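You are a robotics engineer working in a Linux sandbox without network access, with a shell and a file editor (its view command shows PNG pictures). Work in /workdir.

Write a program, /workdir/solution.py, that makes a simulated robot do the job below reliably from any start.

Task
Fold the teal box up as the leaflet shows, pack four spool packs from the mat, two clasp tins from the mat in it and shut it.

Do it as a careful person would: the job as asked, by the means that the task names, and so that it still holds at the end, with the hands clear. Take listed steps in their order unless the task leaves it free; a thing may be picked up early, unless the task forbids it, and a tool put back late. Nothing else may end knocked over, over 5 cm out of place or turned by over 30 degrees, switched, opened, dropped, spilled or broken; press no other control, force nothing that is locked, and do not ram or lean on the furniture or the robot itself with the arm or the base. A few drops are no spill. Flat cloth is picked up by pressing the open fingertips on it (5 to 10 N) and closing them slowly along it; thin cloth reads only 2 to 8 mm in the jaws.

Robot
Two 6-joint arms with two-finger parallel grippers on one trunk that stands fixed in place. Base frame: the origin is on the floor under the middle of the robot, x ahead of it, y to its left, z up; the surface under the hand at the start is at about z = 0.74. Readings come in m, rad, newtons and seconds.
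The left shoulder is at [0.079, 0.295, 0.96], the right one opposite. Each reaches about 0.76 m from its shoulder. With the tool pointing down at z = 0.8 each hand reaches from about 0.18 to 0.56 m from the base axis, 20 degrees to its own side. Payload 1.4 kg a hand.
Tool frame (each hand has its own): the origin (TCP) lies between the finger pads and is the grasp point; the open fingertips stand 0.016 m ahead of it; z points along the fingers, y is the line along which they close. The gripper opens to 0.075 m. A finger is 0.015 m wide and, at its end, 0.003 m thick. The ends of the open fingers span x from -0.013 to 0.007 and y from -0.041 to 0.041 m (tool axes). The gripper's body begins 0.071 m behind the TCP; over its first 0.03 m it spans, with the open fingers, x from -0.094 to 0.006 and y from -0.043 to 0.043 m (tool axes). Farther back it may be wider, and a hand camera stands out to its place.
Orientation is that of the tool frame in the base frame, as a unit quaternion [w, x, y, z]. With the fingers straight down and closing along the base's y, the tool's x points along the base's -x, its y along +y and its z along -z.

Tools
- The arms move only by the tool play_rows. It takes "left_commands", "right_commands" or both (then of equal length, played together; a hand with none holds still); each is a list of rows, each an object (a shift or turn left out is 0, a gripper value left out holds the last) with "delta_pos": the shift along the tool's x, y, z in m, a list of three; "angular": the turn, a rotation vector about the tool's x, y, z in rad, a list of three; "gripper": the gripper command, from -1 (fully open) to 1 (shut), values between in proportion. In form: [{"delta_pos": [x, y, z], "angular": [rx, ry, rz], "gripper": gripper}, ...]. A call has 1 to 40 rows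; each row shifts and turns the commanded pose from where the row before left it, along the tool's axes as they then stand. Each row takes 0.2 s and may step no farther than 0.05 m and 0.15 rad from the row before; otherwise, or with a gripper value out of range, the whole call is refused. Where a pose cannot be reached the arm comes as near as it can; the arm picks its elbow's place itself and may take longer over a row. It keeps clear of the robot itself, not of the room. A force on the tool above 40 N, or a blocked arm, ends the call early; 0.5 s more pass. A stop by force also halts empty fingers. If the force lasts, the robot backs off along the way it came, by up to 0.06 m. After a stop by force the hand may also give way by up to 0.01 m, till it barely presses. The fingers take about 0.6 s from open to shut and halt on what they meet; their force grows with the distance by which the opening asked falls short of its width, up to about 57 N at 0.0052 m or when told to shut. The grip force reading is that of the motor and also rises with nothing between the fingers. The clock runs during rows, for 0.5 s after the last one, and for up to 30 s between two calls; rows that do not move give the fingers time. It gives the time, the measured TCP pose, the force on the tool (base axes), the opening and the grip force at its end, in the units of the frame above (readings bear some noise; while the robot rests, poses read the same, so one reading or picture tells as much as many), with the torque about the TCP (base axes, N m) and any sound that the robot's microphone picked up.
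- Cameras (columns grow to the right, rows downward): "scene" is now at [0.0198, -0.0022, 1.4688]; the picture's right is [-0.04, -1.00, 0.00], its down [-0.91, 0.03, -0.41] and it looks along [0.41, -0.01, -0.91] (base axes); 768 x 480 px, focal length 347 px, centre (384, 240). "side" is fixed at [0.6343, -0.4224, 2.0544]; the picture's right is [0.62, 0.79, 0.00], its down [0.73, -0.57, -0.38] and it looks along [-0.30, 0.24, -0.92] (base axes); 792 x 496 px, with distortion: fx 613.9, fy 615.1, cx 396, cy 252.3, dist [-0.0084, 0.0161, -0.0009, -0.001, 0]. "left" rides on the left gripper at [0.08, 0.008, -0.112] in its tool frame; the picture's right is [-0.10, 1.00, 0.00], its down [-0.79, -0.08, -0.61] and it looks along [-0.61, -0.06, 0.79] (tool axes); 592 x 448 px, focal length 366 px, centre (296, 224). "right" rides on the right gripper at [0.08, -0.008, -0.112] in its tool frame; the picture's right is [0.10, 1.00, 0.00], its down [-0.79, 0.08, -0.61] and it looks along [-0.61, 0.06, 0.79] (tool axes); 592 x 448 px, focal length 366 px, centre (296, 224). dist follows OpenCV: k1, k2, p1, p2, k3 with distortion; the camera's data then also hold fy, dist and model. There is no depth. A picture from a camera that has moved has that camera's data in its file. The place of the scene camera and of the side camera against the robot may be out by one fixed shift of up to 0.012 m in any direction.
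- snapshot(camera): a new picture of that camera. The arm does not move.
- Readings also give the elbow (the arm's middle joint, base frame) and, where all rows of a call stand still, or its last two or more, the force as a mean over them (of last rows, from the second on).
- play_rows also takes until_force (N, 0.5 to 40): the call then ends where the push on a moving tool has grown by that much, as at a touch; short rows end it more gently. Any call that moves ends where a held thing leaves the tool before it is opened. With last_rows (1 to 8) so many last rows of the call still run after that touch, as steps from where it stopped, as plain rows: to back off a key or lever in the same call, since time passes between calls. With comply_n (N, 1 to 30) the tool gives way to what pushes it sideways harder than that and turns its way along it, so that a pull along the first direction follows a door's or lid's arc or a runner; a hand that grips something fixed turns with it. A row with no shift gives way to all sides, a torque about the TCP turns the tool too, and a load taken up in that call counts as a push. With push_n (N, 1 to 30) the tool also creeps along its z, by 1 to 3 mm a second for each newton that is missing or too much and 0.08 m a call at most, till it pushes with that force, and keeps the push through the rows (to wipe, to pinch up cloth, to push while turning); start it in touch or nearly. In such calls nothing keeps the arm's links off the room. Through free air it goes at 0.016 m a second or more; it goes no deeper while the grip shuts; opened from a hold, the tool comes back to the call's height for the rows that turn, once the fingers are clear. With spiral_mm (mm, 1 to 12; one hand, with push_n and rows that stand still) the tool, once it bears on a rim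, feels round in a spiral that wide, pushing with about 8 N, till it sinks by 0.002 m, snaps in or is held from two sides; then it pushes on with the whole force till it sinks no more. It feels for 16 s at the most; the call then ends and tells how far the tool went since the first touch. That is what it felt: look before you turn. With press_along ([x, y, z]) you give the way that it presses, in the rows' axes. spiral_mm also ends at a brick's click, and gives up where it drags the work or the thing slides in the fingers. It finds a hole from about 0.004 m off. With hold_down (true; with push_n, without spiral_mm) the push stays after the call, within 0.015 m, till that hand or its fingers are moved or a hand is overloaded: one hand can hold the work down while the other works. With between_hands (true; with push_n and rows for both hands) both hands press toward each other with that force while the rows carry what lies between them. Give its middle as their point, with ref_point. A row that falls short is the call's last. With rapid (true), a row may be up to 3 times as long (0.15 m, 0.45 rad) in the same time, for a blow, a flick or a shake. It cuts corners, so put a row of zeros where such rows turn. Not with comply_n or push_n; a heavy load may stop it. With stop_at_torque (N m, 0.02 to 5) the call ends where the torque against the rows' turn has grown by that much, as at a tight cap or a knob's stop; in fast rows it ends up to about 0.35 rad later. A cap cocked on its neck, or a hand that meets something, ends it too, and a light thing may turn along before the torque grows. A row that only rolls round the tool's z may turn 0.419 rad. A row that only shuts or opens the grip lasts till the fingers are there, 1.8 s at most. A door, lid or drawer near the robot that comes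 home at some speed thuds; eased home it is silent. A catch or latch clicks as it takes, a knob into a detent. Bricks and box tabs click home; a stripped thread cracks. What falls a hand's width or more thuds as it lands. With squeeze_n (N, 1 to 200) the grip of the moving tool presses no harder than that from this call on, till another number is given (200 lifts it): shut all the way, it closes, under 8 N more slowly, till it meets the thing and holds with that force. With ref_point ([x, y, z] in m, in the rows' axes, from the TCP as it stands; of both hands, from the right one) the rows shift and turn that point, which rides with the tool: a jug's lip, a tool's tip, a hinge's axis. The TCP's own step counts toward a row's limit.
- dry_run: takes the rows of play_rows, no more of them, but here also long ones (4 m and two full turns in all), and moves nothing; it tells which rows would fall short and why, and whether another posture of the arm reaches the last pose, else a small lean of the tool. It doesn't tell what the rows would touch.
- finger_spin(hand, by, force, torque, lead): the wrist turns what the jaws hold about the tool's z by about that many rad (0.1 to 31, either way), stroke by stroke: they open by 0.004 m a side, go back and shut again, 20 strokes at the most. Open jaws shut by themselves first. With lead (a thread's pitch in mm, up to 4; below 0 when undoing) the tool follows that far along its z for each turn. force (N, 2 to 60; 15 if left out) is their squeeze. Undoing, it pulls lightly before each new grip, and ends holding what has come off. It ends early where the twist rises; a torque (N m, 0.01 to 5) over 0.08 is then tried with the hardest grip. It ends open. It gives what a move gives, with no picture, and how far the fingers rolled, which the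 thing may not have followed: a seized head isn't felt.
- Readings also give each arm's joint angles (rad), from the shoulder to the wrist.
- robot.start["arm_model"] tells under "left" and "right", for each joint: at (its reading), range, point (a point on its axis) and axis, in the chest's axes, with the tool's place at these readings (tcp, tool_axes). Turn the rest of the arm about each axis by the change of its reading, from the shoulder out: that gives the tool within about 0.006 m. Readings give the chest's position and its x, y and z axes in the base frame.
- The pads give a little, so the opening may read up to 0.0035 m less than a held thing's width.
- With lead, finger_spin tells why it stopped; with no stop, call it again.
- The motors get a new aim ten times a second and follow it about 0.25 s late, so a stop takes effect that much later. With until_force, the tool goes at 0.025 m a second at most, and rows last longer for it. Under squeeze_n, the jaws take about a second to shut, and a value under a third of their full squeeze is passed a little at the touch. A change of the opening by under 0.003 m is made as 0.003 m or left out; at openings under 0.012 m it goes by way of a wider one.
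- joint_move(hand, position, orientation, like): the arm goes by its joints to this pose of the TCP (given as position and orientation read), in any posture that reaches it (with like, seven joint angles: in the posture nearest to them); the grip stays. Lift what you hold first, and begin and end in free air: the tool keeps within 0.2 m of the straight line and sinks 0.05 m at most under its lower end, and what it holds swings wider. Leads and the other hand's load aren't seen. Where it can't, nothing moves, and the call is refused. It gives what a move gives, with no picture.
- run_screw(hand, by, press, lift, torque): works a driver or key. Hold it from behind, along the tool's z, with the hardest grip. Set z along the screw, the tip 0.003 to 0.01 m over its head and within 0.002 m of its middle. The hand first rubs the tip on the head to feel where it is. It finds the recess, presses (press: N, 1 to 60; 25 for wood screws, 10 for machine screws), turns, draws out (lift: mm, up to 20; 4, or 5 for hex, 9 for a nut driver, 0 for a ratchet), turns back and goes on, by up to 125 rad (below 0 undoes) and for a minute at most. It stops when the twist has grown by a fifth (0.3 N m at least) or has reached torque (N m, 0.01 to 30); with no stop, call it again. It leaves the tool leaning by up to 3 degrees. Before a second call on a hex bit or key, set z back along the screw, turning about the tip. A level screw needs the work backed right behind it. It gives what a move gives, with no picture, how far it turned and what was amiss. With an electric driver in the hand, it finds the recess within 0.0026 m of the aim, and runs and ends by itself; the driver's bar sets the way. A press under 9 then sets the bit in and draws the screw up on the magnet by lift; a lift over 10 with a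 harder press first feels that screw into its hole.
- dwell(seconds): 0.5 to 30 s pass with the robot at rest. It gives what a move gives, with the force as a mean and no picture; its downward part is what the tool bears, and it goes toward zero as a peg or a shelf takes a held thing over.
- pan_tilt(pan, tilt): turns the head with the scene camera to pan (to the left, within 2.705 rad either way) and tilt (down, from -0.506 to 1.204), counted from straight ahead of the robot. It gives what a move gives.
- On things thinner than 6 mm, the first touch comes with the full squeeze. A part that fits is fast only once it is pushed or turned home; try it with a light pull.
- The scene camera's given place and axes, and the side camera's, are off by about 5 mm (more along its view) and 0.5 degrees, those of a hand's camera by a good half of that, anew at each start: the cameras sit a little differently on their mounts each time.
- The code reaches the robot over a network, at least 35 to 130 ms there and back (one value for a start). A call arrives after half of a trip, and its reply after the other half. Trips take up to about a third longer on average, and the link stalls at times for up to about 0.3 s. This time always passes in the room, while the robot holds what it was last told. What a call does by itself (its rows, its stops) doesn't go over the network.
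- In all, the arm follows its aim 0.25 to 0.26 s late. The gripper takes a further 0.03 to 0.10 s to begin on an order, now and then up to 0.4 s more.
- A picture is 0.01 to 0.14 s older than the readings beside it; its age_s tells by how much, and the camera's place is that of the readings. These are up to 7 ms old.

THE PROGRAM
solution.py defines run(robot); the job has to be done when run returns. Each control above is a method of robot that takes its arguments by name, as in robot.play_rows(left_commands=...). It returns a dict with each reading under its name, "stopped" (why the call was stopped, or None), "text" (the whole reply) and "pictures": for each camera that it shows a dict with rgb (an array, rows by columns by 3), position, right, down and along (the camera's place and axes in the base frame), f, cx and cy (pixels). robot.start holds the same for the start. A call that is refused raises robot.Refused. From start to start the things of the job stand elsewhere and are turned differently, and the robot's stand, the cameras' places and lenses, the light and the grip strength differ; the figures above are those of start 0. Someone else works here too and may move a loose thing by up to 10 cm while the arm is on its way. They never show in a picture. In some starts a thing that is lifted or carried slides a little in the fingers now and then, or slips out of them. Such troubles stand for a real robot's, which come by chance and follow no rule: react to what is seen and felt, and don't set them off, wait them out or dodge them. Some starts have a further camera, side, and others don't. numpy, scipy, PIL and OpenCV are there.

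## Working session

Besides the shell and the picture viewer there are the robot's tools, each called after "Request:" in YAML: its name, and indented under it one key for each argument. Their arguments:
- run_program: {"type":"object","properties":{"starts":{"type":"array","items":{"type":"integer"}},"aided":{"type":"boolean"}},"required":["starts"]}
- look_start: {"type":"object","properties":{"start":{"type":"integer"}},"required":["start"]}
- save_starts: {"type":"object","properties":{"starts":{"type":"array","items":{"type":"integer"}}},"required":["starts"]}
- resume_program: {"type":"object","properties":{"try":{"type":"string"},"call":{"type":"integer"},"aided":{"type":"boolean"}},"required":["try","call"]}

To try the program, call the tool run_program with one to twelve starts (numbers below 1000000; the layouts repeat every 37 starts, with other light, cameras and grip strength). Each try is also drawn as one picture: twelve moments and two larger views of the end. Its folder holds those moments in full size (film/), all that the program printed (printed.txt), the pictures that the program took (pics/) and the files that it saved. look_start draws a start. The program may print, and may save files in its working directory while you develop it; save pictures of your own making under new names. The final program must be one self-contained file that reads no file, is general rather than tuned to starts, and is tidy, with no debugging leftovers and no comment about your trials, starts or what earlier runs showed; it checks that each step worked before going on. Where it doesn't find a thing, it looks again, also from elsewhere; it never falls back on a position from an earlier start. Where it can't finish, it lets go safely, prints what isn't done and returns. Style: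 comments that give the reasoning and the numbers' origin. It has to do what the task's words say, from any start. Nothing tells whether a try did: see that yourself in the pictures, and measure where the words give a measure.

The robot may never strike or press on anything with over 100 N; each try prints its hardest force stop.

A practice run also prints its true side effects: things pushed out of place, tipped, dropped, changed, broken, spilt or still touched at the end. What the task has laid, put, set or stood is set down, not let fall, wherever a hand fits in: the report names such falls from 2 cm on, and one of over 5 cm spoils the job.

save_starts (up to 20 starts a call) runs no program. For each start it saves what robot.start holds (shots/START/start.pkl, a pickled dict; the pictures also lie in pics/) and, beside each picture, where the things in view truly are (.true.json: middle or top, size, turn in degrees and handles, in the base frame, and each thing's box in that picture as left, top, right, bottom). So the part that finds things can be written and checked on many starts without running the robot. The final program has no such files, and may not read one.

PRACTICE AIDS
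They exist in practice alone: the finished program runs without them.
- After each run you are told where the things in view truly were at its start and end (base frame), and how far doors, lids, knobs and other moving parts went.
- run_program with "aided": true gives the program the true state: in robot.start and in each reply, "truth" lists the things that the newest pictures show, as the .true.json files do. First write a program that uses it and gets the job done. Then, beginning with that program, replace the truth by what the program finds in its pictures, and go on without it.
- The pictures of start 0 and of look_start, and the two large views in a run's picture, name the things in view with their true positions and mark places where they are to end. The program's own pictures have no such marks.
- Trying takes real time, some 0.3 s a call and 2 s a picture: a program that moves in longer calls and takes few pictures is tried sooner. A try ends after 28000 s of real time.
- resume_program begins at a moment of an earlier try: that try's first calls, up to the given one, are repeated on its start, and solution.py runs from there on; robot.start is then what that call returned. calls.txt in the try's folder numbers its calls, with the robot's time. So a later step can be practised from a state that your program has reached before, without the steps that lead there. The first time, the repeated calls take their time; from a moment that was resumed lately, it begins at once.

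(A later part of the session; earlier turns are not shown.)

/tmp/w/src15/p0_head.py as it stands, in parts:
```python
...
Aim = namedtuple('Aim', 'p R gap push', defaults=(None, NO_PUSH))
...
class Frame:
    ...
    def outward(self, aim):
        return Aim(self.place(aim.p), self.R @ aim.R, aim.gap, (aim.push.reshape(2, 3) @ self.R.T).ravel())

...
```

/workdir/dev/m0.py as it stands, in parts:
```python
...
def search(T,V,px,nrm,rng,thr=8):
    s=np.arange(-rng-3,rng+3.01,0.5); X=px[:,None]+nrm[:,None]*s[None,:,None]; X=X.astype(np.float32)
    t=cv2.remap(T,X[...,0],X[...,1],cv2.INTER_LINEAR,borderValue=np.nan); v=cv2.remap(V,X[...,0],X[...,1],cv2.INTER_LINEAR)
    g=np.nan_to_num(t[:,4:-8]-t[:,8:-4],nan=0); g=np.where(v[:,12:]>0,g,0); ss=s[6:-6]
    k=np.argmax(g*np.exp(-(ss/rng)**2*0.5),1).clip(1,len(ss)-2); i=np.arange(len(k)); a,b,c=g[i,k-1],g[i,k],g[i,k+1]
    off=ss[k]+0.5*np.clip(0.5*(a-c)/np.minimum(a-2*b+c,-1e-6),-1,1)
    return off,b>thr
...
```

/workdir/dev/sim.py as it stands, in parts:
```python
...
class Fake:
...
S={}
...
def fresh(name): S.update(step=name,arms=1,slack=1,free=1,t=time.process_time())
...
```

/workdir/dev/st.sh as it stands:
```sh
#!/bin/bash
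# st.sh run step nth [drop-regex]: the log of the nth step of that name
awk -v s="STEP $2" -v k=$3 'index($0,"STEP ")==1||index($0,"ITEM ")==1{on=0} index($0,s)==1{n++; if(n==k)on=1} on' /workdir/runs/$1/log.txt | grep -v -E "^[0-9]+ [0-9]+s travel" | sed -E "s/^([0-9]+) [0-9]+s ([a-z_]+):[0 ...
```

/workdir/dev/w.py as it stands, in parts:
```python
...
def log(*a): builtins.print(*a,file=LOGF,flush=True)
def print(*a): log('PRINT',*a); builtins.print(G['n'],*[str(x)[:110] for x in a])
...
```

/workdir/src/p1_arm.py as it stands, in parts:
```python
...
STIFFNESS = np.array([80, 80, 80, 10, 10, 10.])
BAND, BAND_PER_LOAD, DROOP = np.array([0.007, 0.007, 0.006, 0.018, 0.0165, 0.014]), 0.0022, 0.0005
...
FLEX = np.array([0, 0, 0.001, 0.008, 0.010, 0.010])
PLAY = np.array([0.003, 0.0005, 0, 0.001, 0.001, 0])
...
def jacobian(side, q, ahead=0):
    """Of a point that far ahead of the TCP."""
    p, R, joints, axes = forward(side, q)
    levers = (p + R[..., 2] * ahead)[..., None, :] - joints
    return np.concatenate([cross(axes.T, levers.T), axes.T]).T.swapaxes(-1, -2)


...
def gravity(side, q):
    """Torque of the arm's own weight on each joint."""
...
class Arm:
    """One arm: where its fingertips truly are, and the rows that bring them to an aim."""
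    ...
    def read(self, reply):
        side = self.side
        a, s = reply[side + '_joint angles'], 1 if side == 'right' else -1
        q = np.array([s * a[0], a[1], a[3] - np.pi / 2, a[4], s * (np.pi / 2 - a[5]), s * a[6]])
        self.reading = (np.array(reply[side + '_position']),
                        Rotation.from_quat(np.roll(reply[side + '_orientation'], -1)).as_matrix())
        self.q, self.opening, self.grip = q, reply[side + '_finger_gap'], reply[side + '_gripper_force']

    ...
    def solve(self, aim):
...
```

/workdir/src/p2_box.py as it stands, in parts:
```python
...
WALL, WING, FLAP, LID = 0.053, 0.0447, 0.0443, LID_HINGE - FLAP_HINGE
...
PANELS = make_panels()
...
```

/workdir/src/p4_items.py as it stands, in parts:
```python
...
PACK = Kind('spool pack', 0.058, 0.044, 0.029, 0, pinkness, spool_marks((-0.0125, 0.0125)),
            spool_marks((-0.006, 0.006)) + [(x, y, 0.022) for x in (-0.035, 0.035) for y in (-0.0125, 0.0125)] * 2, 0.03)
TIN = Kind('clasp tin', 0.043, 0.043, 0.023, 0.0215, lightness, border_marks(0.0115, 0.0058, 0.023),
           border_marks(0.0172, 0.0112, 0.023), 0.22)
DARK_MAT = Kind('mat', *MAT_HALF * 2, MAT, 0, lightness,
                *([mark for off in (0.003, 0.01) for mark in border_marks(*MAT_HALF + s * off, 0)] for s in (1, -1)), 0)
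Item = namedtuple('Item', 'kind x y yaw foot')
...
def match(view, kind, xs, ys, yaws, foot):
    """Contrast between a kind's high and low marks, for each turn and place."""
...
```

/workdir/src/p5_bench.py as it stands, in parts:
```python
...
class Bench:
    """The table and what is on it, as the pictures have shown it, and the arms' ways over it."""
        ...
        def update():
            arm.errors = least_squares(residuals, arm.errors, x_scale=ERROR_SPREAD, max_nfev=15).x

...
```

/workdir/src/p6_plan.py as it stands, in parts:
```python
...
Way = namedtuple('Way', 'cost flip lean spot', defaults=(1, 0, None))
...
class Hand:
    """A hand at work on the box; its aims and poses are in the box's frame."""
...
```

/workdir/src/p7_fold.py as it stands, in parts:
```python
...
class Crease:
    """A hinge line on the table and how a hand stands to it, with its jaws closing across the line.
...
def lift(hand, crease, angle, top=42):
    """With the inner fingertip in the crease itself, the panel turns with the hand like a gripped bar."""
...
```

```bash
cd /workdir; D="fW|nW|ffe|nfe|fbe|nbe|BW|lid|fl"; for x in "59 1" "68 1" "13 1" "57 1" "9 1" "0 1" "43 1"; do set -- $x; echo "== $x"; dev/st.sh 106_start$1 "wall top" $2 "$D" | sed -E 's/\[[-0-9 ]+\] ?//g; s/ g[0-9.]+\/[0-9]+ F/ F/' | grep -v "REFUSED\|back_off\|STEP\|PRINT" | sed -n '2,8p' | cut -d' ' -f2- | cut -c1-90; done; sed -n 44,47p src/p2*
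```

```text
== 59 1
land lag67/18 R(-21 169 0) e(-1 5 3) F(0 -1 22) 
prise lag76/24 R(-23 174 -0) e(-3 5 2) F(-4 2 19) 
prise lag72/21 R(-21 172 10) e(-1 -1 2) F(3 5 17) wt=9 iw=11
L(49 206 32) e(-3 2 -3) F(-5 5 4) wt=9 iw=11
L(52 177 25) e(-0 6 -5) F(-2 6 -6) wt=9 iw=11
lag69/20 R(-21 174 12) e(-1 2 3) F(4 3 16) wt=11 iw=12
lag64/14 L(52 149 54) e(0 -4 1) F(-2 5 -7) wt=14 iw=52
== 68 1
land R(-19 165 0) e(1 -0 3) F(2 -2 21) 
prise R(-19 169 -0) e(1 4 2) F(1 2 21) 
prise R(-18 168 11) e(2 0 1) F(5 5 16) wt=12 iw=11
L(53 206 33) e(1 1 -3) F(-5 7 4) wt=12 iw=11
L(52 174 27) e(-0 4 -3) F(-3 6 -6) wt=12 iw=12
R(-17 168 12) e(3 -0 3) F(3 -0 16) wt=11 iw=10
L(53 176 27) e(1 3 -4) F(1 -1 -1) wt=10 iw=9
== 13 1
land R(-22 166 4) e(-2 3 6) F(-1 1 23) 
prise lag67/21 R(-22 169 3) e(-2 3 6) F(-4 -1 22) 
prise lag63/19 R(-23 168 13) e(-3 1 4) F(3 5 18) wt=11 iw=11
L(49 204 37) e(-3 -1 1) F(-7 6 3) wt=11 iw=11
L(52 175 27) e(0 5 -3) F(-5 6 -4) wt=12 iw=11
R(-20 172 16) e(-0 3 7) F(1 -0 18) wt=12 iw=11
L(53 144 64) e(1 -9 11) F(-10 12 -1) wt=64 iw=12
== 57 1
land lag72/20 R(-16 168 4) e(4 7 7) F(-1 4 22) 
prise lag79/24 R(-17 172 5) e(3 4 7) F(-2 1 20) 
prise lag71/20 R(-18 169 13) e(2 -2 5) F(3 4 19) wt=10 iw=10
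L(51 205 35) e(-1 1 -0) F(-6 6 4) wt=10 iw=10
L(53 175 26) e(1 4 -3) F(-2 4 -6) wt=11 iw=11
lag72/21 R(-17 173 16) e(3 2 6) F(1 1 18) wt=11 iw=11
lag60/16 L(55 153 53) e(3 -0 -0) F(-1 6 -5) wt=33 iw=22
== 9 1
land lag65/16 R(-22 167 5) e(-2 4 8) F(-1 2 23) 
prise lag78/24 R(-21 169 6) e(-1 2 8) F(-2 1 21) 
prise lag75/23 R(-21 168 15) e(-1 1 6) F(1 5 17) wt=12 iw=11
L(52 204 34) e(-0 -0 -2) F(-8 5 4) wt=12 iw=11
L(52 175 26) e(0 5 -4) F(-2 3 -7) wt=12 iw=11
lag75/23 R(-21 172 17) e(-1 3 7) F(-1 -1 18) wt=12 iw=11
L(53 164 41) e(0 4 -5) F(-1 0 -1) wt=31 iw=11
== 0 1
land R(-21 166 5) e(-1 3 7) F(-3 1 24) 
prise lag67/21 R(-21 169 5) e(-1 3 7) F(-5 1 22) 
prise lag65/20 R(-22 169 14) e(-2 2 5) F(2 5 19) wt=11 iw=11
L(50 206 35) e(-2 1 -1) F(-9 8 4) wt=11 iw=11
L(54 176 25) e(2 5 -4) F(-10 9 -3) wt=12 iw=11
lag61/19 R(-19 172 16) e(1 2 7) F(1 -2 19) wt=13 iw=12
L(55 166 42) e(1 3 -5) F(1 -1 -1) wt=28 iw=13
== 43 1
land R(-14 163 1) e(6 2 3) F(0 1 20) 
prise R(-14 164 1) e(6 1 3) F(-2 0 20) 
prise R(-12 163 13) e(8 0 2) F(4 5 14) wt=12 iw=12
L(47 208 33) e(-5 3 -2) F(-4 6 4) wt=12 iw=12
L(52 172 27) e(0 2 -2) F(1 2 -8) wt=12 iw=12
R(-14 167 13) e(6 1 3) F(2 -3 18) wt=12 iw=11
L(52 175 26) e(-0 3 -2) F(1 0 -1) wt=10 iw=10
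        panels[end + ' tab'] = panel('inner wall', (0.053, INNER_END), (0, 1), [
            (0.0355, INNER_END, 1), (0.038, 0.2002, 1), (0.069, 0.2002, 1), (0.071, INNER_END, 0)], (s, 1))
    return panels
```

```bash
cd /workdir; for s in 0 13 9 63 40 68; do grep -B3 -A1 "passed its limit" runs/106_start$s/log.txt | grep -B4 -A0 -E "^[0-9]+ [0-9]+s (land|prise|lift|let_go)" | grep -E "^[0-9]+ [0-9]+s (land|prise|lift|let_go)|limit" | sed -E 's/ (fW|nW|ffe|nfe|fbe|nbe|FW|wt|iw|BW)=[0-9-]+//g; s/^[0-9]+ [0-9]+s ([a-z_]+):[0-9]+<[a-z_]+:[0-9]+/\1/; s/.*(row [0-9]+).*/  ! \1/' | head -4 | cut -c1-120; done; dev/st.sh 106_start66 "far wall" 1 xx | cut -c1-110;  dev/st.sh 106_start66 "far wall" 7 xx | cut -c1-110; grep "STEP" runs/106_start66/log.txt | cut -c6-60 | tr '\n' ';'
```

```text
  ! row 2
land R(-114 -232 9) e(-1 4 -1) g59.0/0 F(-1 -1 4) [399 -109 0]
land R(-118 -233 1) e(-6 3 3) g58.9/0 F(-0 1 27) [399 -109 0]
  ! row 3
land R(-113 -234 9) e(-0 2 -1) g58.8/0 F(-0 -1 3) [381 -247 32] ng=9
land lag80/24 R(-110 -235 3) e(3 1 6) g58.8/0 F(-0 1 21) [381 -247 32] ng=9
  ! row 2
lift R(-112 -234 3) e(0 0 0) g55.9/1 F(-2 0 3) [381 -248 31] ng=9
land R(-121 1 10) e(0 1 1) g66.9/0 F(1 0 4) [397 -143 7] 
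land R(-124 -0 2) e(-2 -0 5) g66.7/0 F(-0 -4 27) [397 -143 7] 
  ! row 4
lift R(-121 1 3) e(0 0 0) g59.6/0 F(-0 0 2) [394 -143 7] 
land R(-114 -236 10) e(-1 0 0) g58.7/0 F(0 -1 5) [457 -185 8]
land lag76/23 R(-115 -236 3) e(-3 -0 5) g58.5/0 F(-1 -0 24) [457 -185 8]
  ! row 2
lift R(-113 -236 5) e(0 0 0) g55.5/0 F(-0 1 3) [457 -185 8]
land R(-122 2 10) e(-0 2 0) g66.6/0 F(-0 -1 5) [368 -198 15]
land R(-125 5 3) e(-4 5 5) g66.5/0 F(-2 -4 30) [368 -197 15]
  ! row 3
lift R(-122 3 4) e(0 0 0) g60.4/0 F(-1 -0 6) [365 -198 15]
  ! row 2
land R(-114 -235 10) e(-1 1 1) g58.7/0 F(1 -0 4) [383 -259 1]
land R(-115 -236 0) e(-3 0 3) g58.5/0 F(-0 -0 22) [383 -259 1]
  ! row 3
STEP far wall m=1.39 s=0.20 r-1,-12 fW=16
98 land R(120 3 10) e(-1 3 0) g67.3/0 F(1 1 2) [450 -142 -11] 
99 land lag84/18 R(118 4 1) e(-5 4 4) g67.0/0 F(-13 -4 19) [450 -142 -11] 
100 lift lag74/20 R(121 5 3) e(3 5 6) g59.2/10 F(12 3 13) [452 -142 -11] 
101 lift lag73/23 R(111 4 23) e(-2 4 1) g45.1/0 F(6 1 5) [449 -143 -11] 
102 let_go R(126 -2 63) e(2 -2 -0) g74.0/0 F(-2 -1 -5) [450 -142 -11] 
105 LOOK [446 -140 -11]  | err [-1 -0 -0]  
STEP far wall m=0.99 s=-0.27 r-1,-12 fW=17
194 land R(118 5 11) e(-3 5 2) g66.6/0 F(2 1 3) [449 -109 -10] 
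195 land lag85/18 R(119 4 2) e(-5 4 4) g66.2/0 F(-10 -3 18) [449 -110 -10] 
196 lift lag73/20 R(124 3 4) e(4 3 7) g54.8/9 F(13 3 12) [451 -110 -10] fW=2
197 lift lag72/22 R(115 4 23) e(-2 4 3) g44.0/0 F(6 1 4) [446 -110 -10] fW=3
198 let_go R(129 -1 64) e(1 -1 1) g75.1/0 F(-2 1 -4) [447 -110 -10] fW=4
201 LOOK [444 -107 -11] fW=4 | err [-0 0 -1]  
drag m=0.67 s=0.33 r+1,0 [444 -140 -12] ;drag m=1.77 s=0.83 r+1,0 [444 -140 -11] ;far wall m=1.39 s=0.20 r-1,-12 fW=16;far wall m=2.23 s=0.10 r+1,30 fW=15;drag m=4.28 s=1.13 r+1,0 [444 -215 -11] ;far wall m=1.52 s=0.22 r-1,-12 fW=16;far wall m=1.72 s=0.06 r+1,30 fW=16;drag m=4.57 s=1.13 r+1,0 [444 -265 -12] ;far wall m=1.03 s=0.14 r-1,-12 fW=16;far wall m=1.33 s=-0.00 r+1,30 fW=17;drag m=3.87 s=1.13 r+1,0 [444 -90 -14] ;far wall m=0.99 s=-0.27 r-1,-12 fW=17;far wall m=1.90 s=-0.21 r+1,30 fW=20;far wall m=0.90 s=-0.46 r-1,-12 fW=21;drag m=3.98 s=1.13 r+1,0 [444 -215 -11] ;far wall m=1.70 s=-0.15 r-1,-12 fW=22; d d fW-1 fW-0 d fW-0 fW-0 d fW1 fW1 d fW4 fW5 fW6 d fW;
```

```bash
cd /workdir; cat > dev/lifts.py <<'EOF'
import re,sys,glob
rows=[]
AB={'far wall':'fW','near wall':'nW','far wing':'fg','near wing':'ng','flap':'fl'}
for f in sorted(glob.glob(f'/workdir/runs/{sys.argv[1]}_*/log.txt')):
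    for blk in re.split(r'\n(?=STEP |ITEM |STAGE )',open(f).read()):
        m=re.match(r'STEP (far wall|near wall|far wing|near wing|flap) m=\S+ s=(\S+) (\S+)',blk)
        if not m or ' land:' not in blk: continue
        k=AB[m[1]]; L=[l for l in blk.split('\n') if re.match(r'\d+ \d+s (land|lift|prise|let_go)',l)]
        ang=lambda l:int((re.search(r' %s=(-?\d+)'%k,l) or [0,0])[1])
        g=lambda l,p:re.search(p+r'\(([^)]*)\)',l)[1].split()
        if len(L)<3: continue
        look=[l for l in blk.split('\n') if 'LOOK' in l]
        a1=ang(look[0].split('|')[0])-ang(look[0].split('|')[1]) if look else -9
        box=re.search(r'\[(.*?)\]',L[1])[1]
        rows.append((k,m[3],'C' if 'prise' in blk else 'L',ang(L[0]),a1,'STOP' if 'limit' in blk else '',f.split('start')[1].split('/')[0],box,'z'+g(L[1],'[RL]')[2],'ex'+g(L[1],' e')[k=='fl'],'F'+g(L[1],'F')[2],'g'+re.search(r' g([\d.]+/\d+)',L[2])[1],'z'+g(L[2],'[RL]')[2],(re.search(r'lag\S+',L[1]) or [''])[0]))
rows.sort(key=lambda r:(r[0],r[3]>=4,r[1],r[2]))
for r in rows:
    if len(sys.argv)<3 or r[5] or r[4]-r[3]<int(sys.argv[2]): print(*r)
import collections
c=collections.defaultdict(list)
for r in rows: c[r[:3]+(r[3]>=4,)].append('S' if r[5] else str(r[4]-r[3]))
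for k,v in c.items(): print(*k,':',*v)
EOF
python3 dev/lifts.py 106 4 | grep -v " 66 "
```

```text
fW r-1,0 C 3 4  13 407 -459 39 z-1 ex1 F20 g60.2/12 z-1 lag64/6
fW r-1,0 L 0 3  13 410 -454 39 z-2 ex1 F20 g55.7/11 z-1 lag66/6
fW r+1,-12 L 4 5  41 398 -215 10 z-2 ex1 F17 g58.3/8 z-2 lag64/11
fW r+1,0 L 7 10  68 334 -192 -25 z-1 ex-3 F18 g59.7/14 z-1 
fW r-1,0 L 4 5  13 409 -458 38 z-1 ex-1 F20 g57.1/13 z-1 lag65/6
fl r+1,0 C 6 9  68 346 -280 16 z-2 ex3 F20 g62.0/11 z-2 lag64/7
nW r+1,-12 C 0 0 STOP 40 370 -196 14 z3 ex-4 F30 g69.0/3 z4 
nW r+1,-12 L 0 0 STOP 40 368 -197 15 z3 ex-4 F30 g60.4/0 z4 
nW r+1,-12 L 0 0 STOP 9 397 -143 7 z2 ex-2 F27 g59.6/0 z3 
nW r-1,0 L 0 0 STOP 40 389 -173 -6 z3 ex-1 F27 g61.1/4 z4 
nW r+1,0 C 5 6  41 428 -339 8 z-1 ex2 F22 g65.3/14 z-1 
nW r-1,0 L 4 4  40 386 -173 -6 z3 ex-1 F28 g58.7/10 z4 
nW r-1,0 L 5 8  40 389 -248 -8 z2 ex-1 F26 g60.3/10 z3 
ng r+1,0 L 0 0 STOP 68 383 -259 1 z0 ex-3 F22 g53.2/1 z2 
ng r+1,30 L 0 0 STOP 63 457 -185 8 z3 ex-3 F24 g55.5/0 z5 lag76/23
ng r-1,0 L 0 0 STOP 0 399 -109 0 z1 ex-6 F27 g54.4/5 z2 
ng r+1,0 L 5 4 STOP 0 398 -109 0 z2 ex-3 F27 g53.6/2 z2 
ng r+1,30 L 9 8 STOP 13 381 -247 32 z3 ex3 F21 g55.9/1 z3 lag80/24
ng r+1,30 L 5 5 STOP 63 457 -184 9 z3 ex0 F23 g55.8/0 z5 lag65/19
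fW r+1,-12 L False : 8 9 5 8
fW r+1,0 L False : 7
fW r+1,30 C False : 0 0 0
fW r-1,-12 L False : 9 0 0 0 4
fW r-1,0 C False : 1
fW r-1,0 L False : 3 7 8 9 6
fW r+1,-12 L True : 15 1 15
fW r+1,0 L True : 15 3 13
fW r+1,30 C True : 1
fW r-1,-12 L True : 14 1 1
fW r-1,0 L True : 1 4 16 15 13 17 12 13 16
fg r+1,-12 L False : 11
fg r+1,0 L False : 7 11
fg r-1,-12 L False : 21 11 21
fg r-1,0 L False : 6
fg r+1,-12 L True : 15
fg r+1,0 L True : 17 16
fg r-1,0 L True : 15 12 15
fl r+1,-12 L False : 6
fl r+1,0 L False : 19 8 13 18 9
fl r+1,0 C True : 3
fl r+1,0 L True : 16 14 16 11 15 14
nW r+1,-12 C False : S
nW r+1,-12 L False : 18 S 10 S
nW r+1,0 L False : 5
nW r+1,15 L False : 9
nW r+1,30 L False : 10
nW r-1,-12 L False : 19 10
nW r-1,0 C False : 4 4
nW r-1,0 L False : S 10
nW r-1,15 L False : 17
nW r+1,-12 L True : 12
nW r+1,0 C True : 1
nW r+1,0 L True : 11
nW r+1,15 L True : 16
nW r-1,-12 L True : 11 14
nW r-1,0 L True : 0 3 13 17 11 12
nW r-1,15 L True : 14
ng r+1,0 C False : 4 5 6
ng r+1,0 L False : 19 10 S
ng r+1,15 L False : 8 10
ng r+1,30 L False : S
ng r-1,0 L False : S
ng r+1,0 L True : S 13 15 4 16
ng r+1,15 L True : 14 17
ng r+1,30 L True : S 12 S
ng r-1,0 L True : 7 11
```

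```bash
cd /workdir; sed -n 1,58p src/p1* | grep -n "BAND\|STIFF\|PLAY\|FLEX\|DROOP" | head; cat > /tmp/t1.py <<'EOF'
import sys,re,glob
src=open('/workdir/dev/sim.py').read().split("if __name__")[0]; exec(src)
def load(run,n):
    b=Bench(Fake(0)); d,arms,b.rig.heard,lists,_,off=pickle.load(open(f'/workdir/runs/{run}/state{n}.pkl','rb')); b.__dict__.update(d); K={k.name:k for k in(PACK,TIN,DARK_MAT)}
    b.items,b.packed,(b.mat,)=[[it and Item(K[it[0]],*it[1:]) for it in l] for l in lists]
    for s,a in b.arms.items(): a.__dict__.update(arms[s]); a.goal=Aim(*a.goal)
    return b
def before(run,n): return max(k for k in (int(re.search(r'state(\d+)',f)[1]) for f in glob.glob(f'/workdir/runs/{run}/state*')) if k<n)
EOF
cat > /tmp/t2.py <<'EOF'
exec(open('/tmp/t1.py').read())
fresh(''); S.update(rows=0,calls=0)
row0=Arm.row
def row(a,q,gap,push):
    r=row0(a,q,gap,push)
    if push.any():
        f=np.linalg.solve(jacobian(a.side,q).T,(a.q_sent-q+DROOP*gravity(a.side,q)-PLAY*a.heading)*STIFFNESS/(1+FLEX*STIFFNESS))[:3]; OUT.append(f)
    return r
Arm.row=row
for run,n,name,way,dx in (('106_start63',458,'near wing',(1,30),0.003),('106_start68',558,'near wing',(1,0),0.003),('106_start40',113,'near wall',(1,-12),0.004)):
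    b=load(run,before(run,n)); OUT=[]; h=Hand(b,'right',Way(0,*way,61),[],False); h.cast=[h]
    c=Crease(PANELS[name].hinge[:2],PANELS[name].outward[:2],WING if 'wing' in name else WALL,h.way)
    m0=Crease.measure; k=[0]
    def meas(s,hand):
        d,t,sp=m0(s,hand); k[0]+=1; return d-(dx if k[0]==2 else 0),t,sp
    Crease.measure=meas; lift(h,c,0); Crease.measure=m0
    a=b.arms['right']; J=jacobian('right',a.q); print(run,np.array(OUT[7:20]).round().astype(int).tolist())
EOF
python3 /tmp/t2.py
```

```text
21:STIFFNESS = np.array([80, 80, 80, 10, 10, 10.])
22:BAND, BAND_PER_LOAD, DROOP = np.array([0.007, 0.007, 0.006, 0.018, 0.0165, 0.014]), 0.0022, 0.0005
24:FLEX = np.array([0, 0, 0.001, 0.008, 0.010, 0.010])
25:PLAY = np.array([0.003, 0.0005, 0, 0.001, 0.001, 0])
106_start63 [[-1, 2, -22], [-1, 2, -22], [-1, 2, -21], [-1, 2, -20], [-1, 1, -19], [-2, 1, -17], [-2, 1, -17], [-2, 1, -17], [-2, 1, -17], [-2, 1, -17], [9, 3, -20], [9, 3, -20], [10, 3, -20]]
106_start68 [[-1, 0, -23], [-1, 0, -22], [-1, 1, -21], [-2, 1, -20], [-2, 2, -19], [-2, 2, -18], [-2, 2, -18], [-2, 2, -18], [-2, 2, -18], [10, -4, -21], [10, -4, -21], [10, -4, -21], [10, -4, -21]]
106_start40 [[-1, 4, -24], [-1, 3, -22], [-2, 2, -20], [-2, 0, -17], [-3, -1, -16], [-2, -2, -16], [-2, -2, -16], [-2, -2, -16], [-2, -2, -16], [9, 4, -22], [9, 4, -22], [9, 4, -22], [9, 3, -22]]
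```

```bash
cd /workdir; for s in 63 44 41 57; do echo $s; awk '/^STEP/{c=($2=="carry"); if(c){n++; l=l" | "$3" "$5" ->"$6" "$7" "$8} else {if(n>1)print l, "=>", $2,$3,$4,$5; n=0;l=""}} /LOOK/&&c{l=l" got "$3" "$4" "$5} /^STEPS/{if(n>1)print l}' runs/106_start$s/log.txt | head -3; done | cut -c1-330; dev/st.sh 106_start63 carry 9 "[a-zA-Z]+" | cut -c1-110
```

```text
63
 | m=5.80 r+1,0 ->[431 -365 32] got [454 -357 30] | m=5.95 r+1,0 ->[431 -365 32] got [456 -353 32] | m=5.89 r+1,0 ->[431 -365 32] got [451 -352 32] | m=5.98 r+1,0 ->[431 -365 32] got [454 -353 32] => near wall m=2.13 s=0.45
 | m=0.56 r-1,0 ->[371 -315 48] got [369 -316 48] | m=3.58 r+1,0 ->[401 -240 0] got [400 -240 0] | m=3.66 r+1,0 ->[371 -340 40] got [370 -339 40] | m=3.58 r+1,0 ->[401 -240 0] got [398 -240 0] => d nW10 nW25 nW67
44
 | m=2.70 r+1,0 ->[410 -440 0] got [411 -443 -1] | m=6.09 r+1,0 ->[410 -440 0] got [411 -443 -1] | m=6.07 r+1,0 ->[410 -440 0] got [412 -444 -1] | m=6.11 r+1,0 ->[410 -440 0] got [413 -444 -2] => nW8 nW22 nW61 c
41
 | m=3.43 r+1,0 ->[438 -240 0] got [440 -244 -1] | m=3.31 r+1,0 ->[438 -240 0] got [443 -244 -2] | m=3.25 r+1,0 ->[438 -240 0] got [444 -243 -1] => front wall m=2.37 s=1.15
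 | m=4.68 r-1,0 ->[468 -90 8] got [463 -30 -10] | m=4.95 r-1,0 ->[468 -90 8] got [471 -88 8] => lid m=1.78 s=1.12 r+1,22/l-1,13
57
 | m=0.74 r+1,22 ->[370 -265 24] got [373 -263 23] | m=3.87 r+1,0 ->[370 -340 56] got [372 -342 56] => near wing m=2.56 s=1.00
 | m=3.39 r+1,0 ->[400 -215 0] got [399 -213 0] | m=3.38 r+1,0 ->[370 -290 24] got [372 -293 24] => near wing m=1.74 s=0.96
STEP carry.06.15 r+1,0 [431 -415 16] 
303 carry R(-97 1 33) e(-0 1 -1) g2.5/25 F(2 -2 4) [437 -275 -15]
304 carry R(-49 -173 33) e(-0 -1 -0) g2.5/26 F(-7 3 1) [438 -403 16]
305 carry R(-49 -172 81) e(-0 -0 -0) g30.7/0 F(-1 1 -4) [438 -403 16]
308 LOOK [431 -416 16] | err [0 -0 -0] 
```

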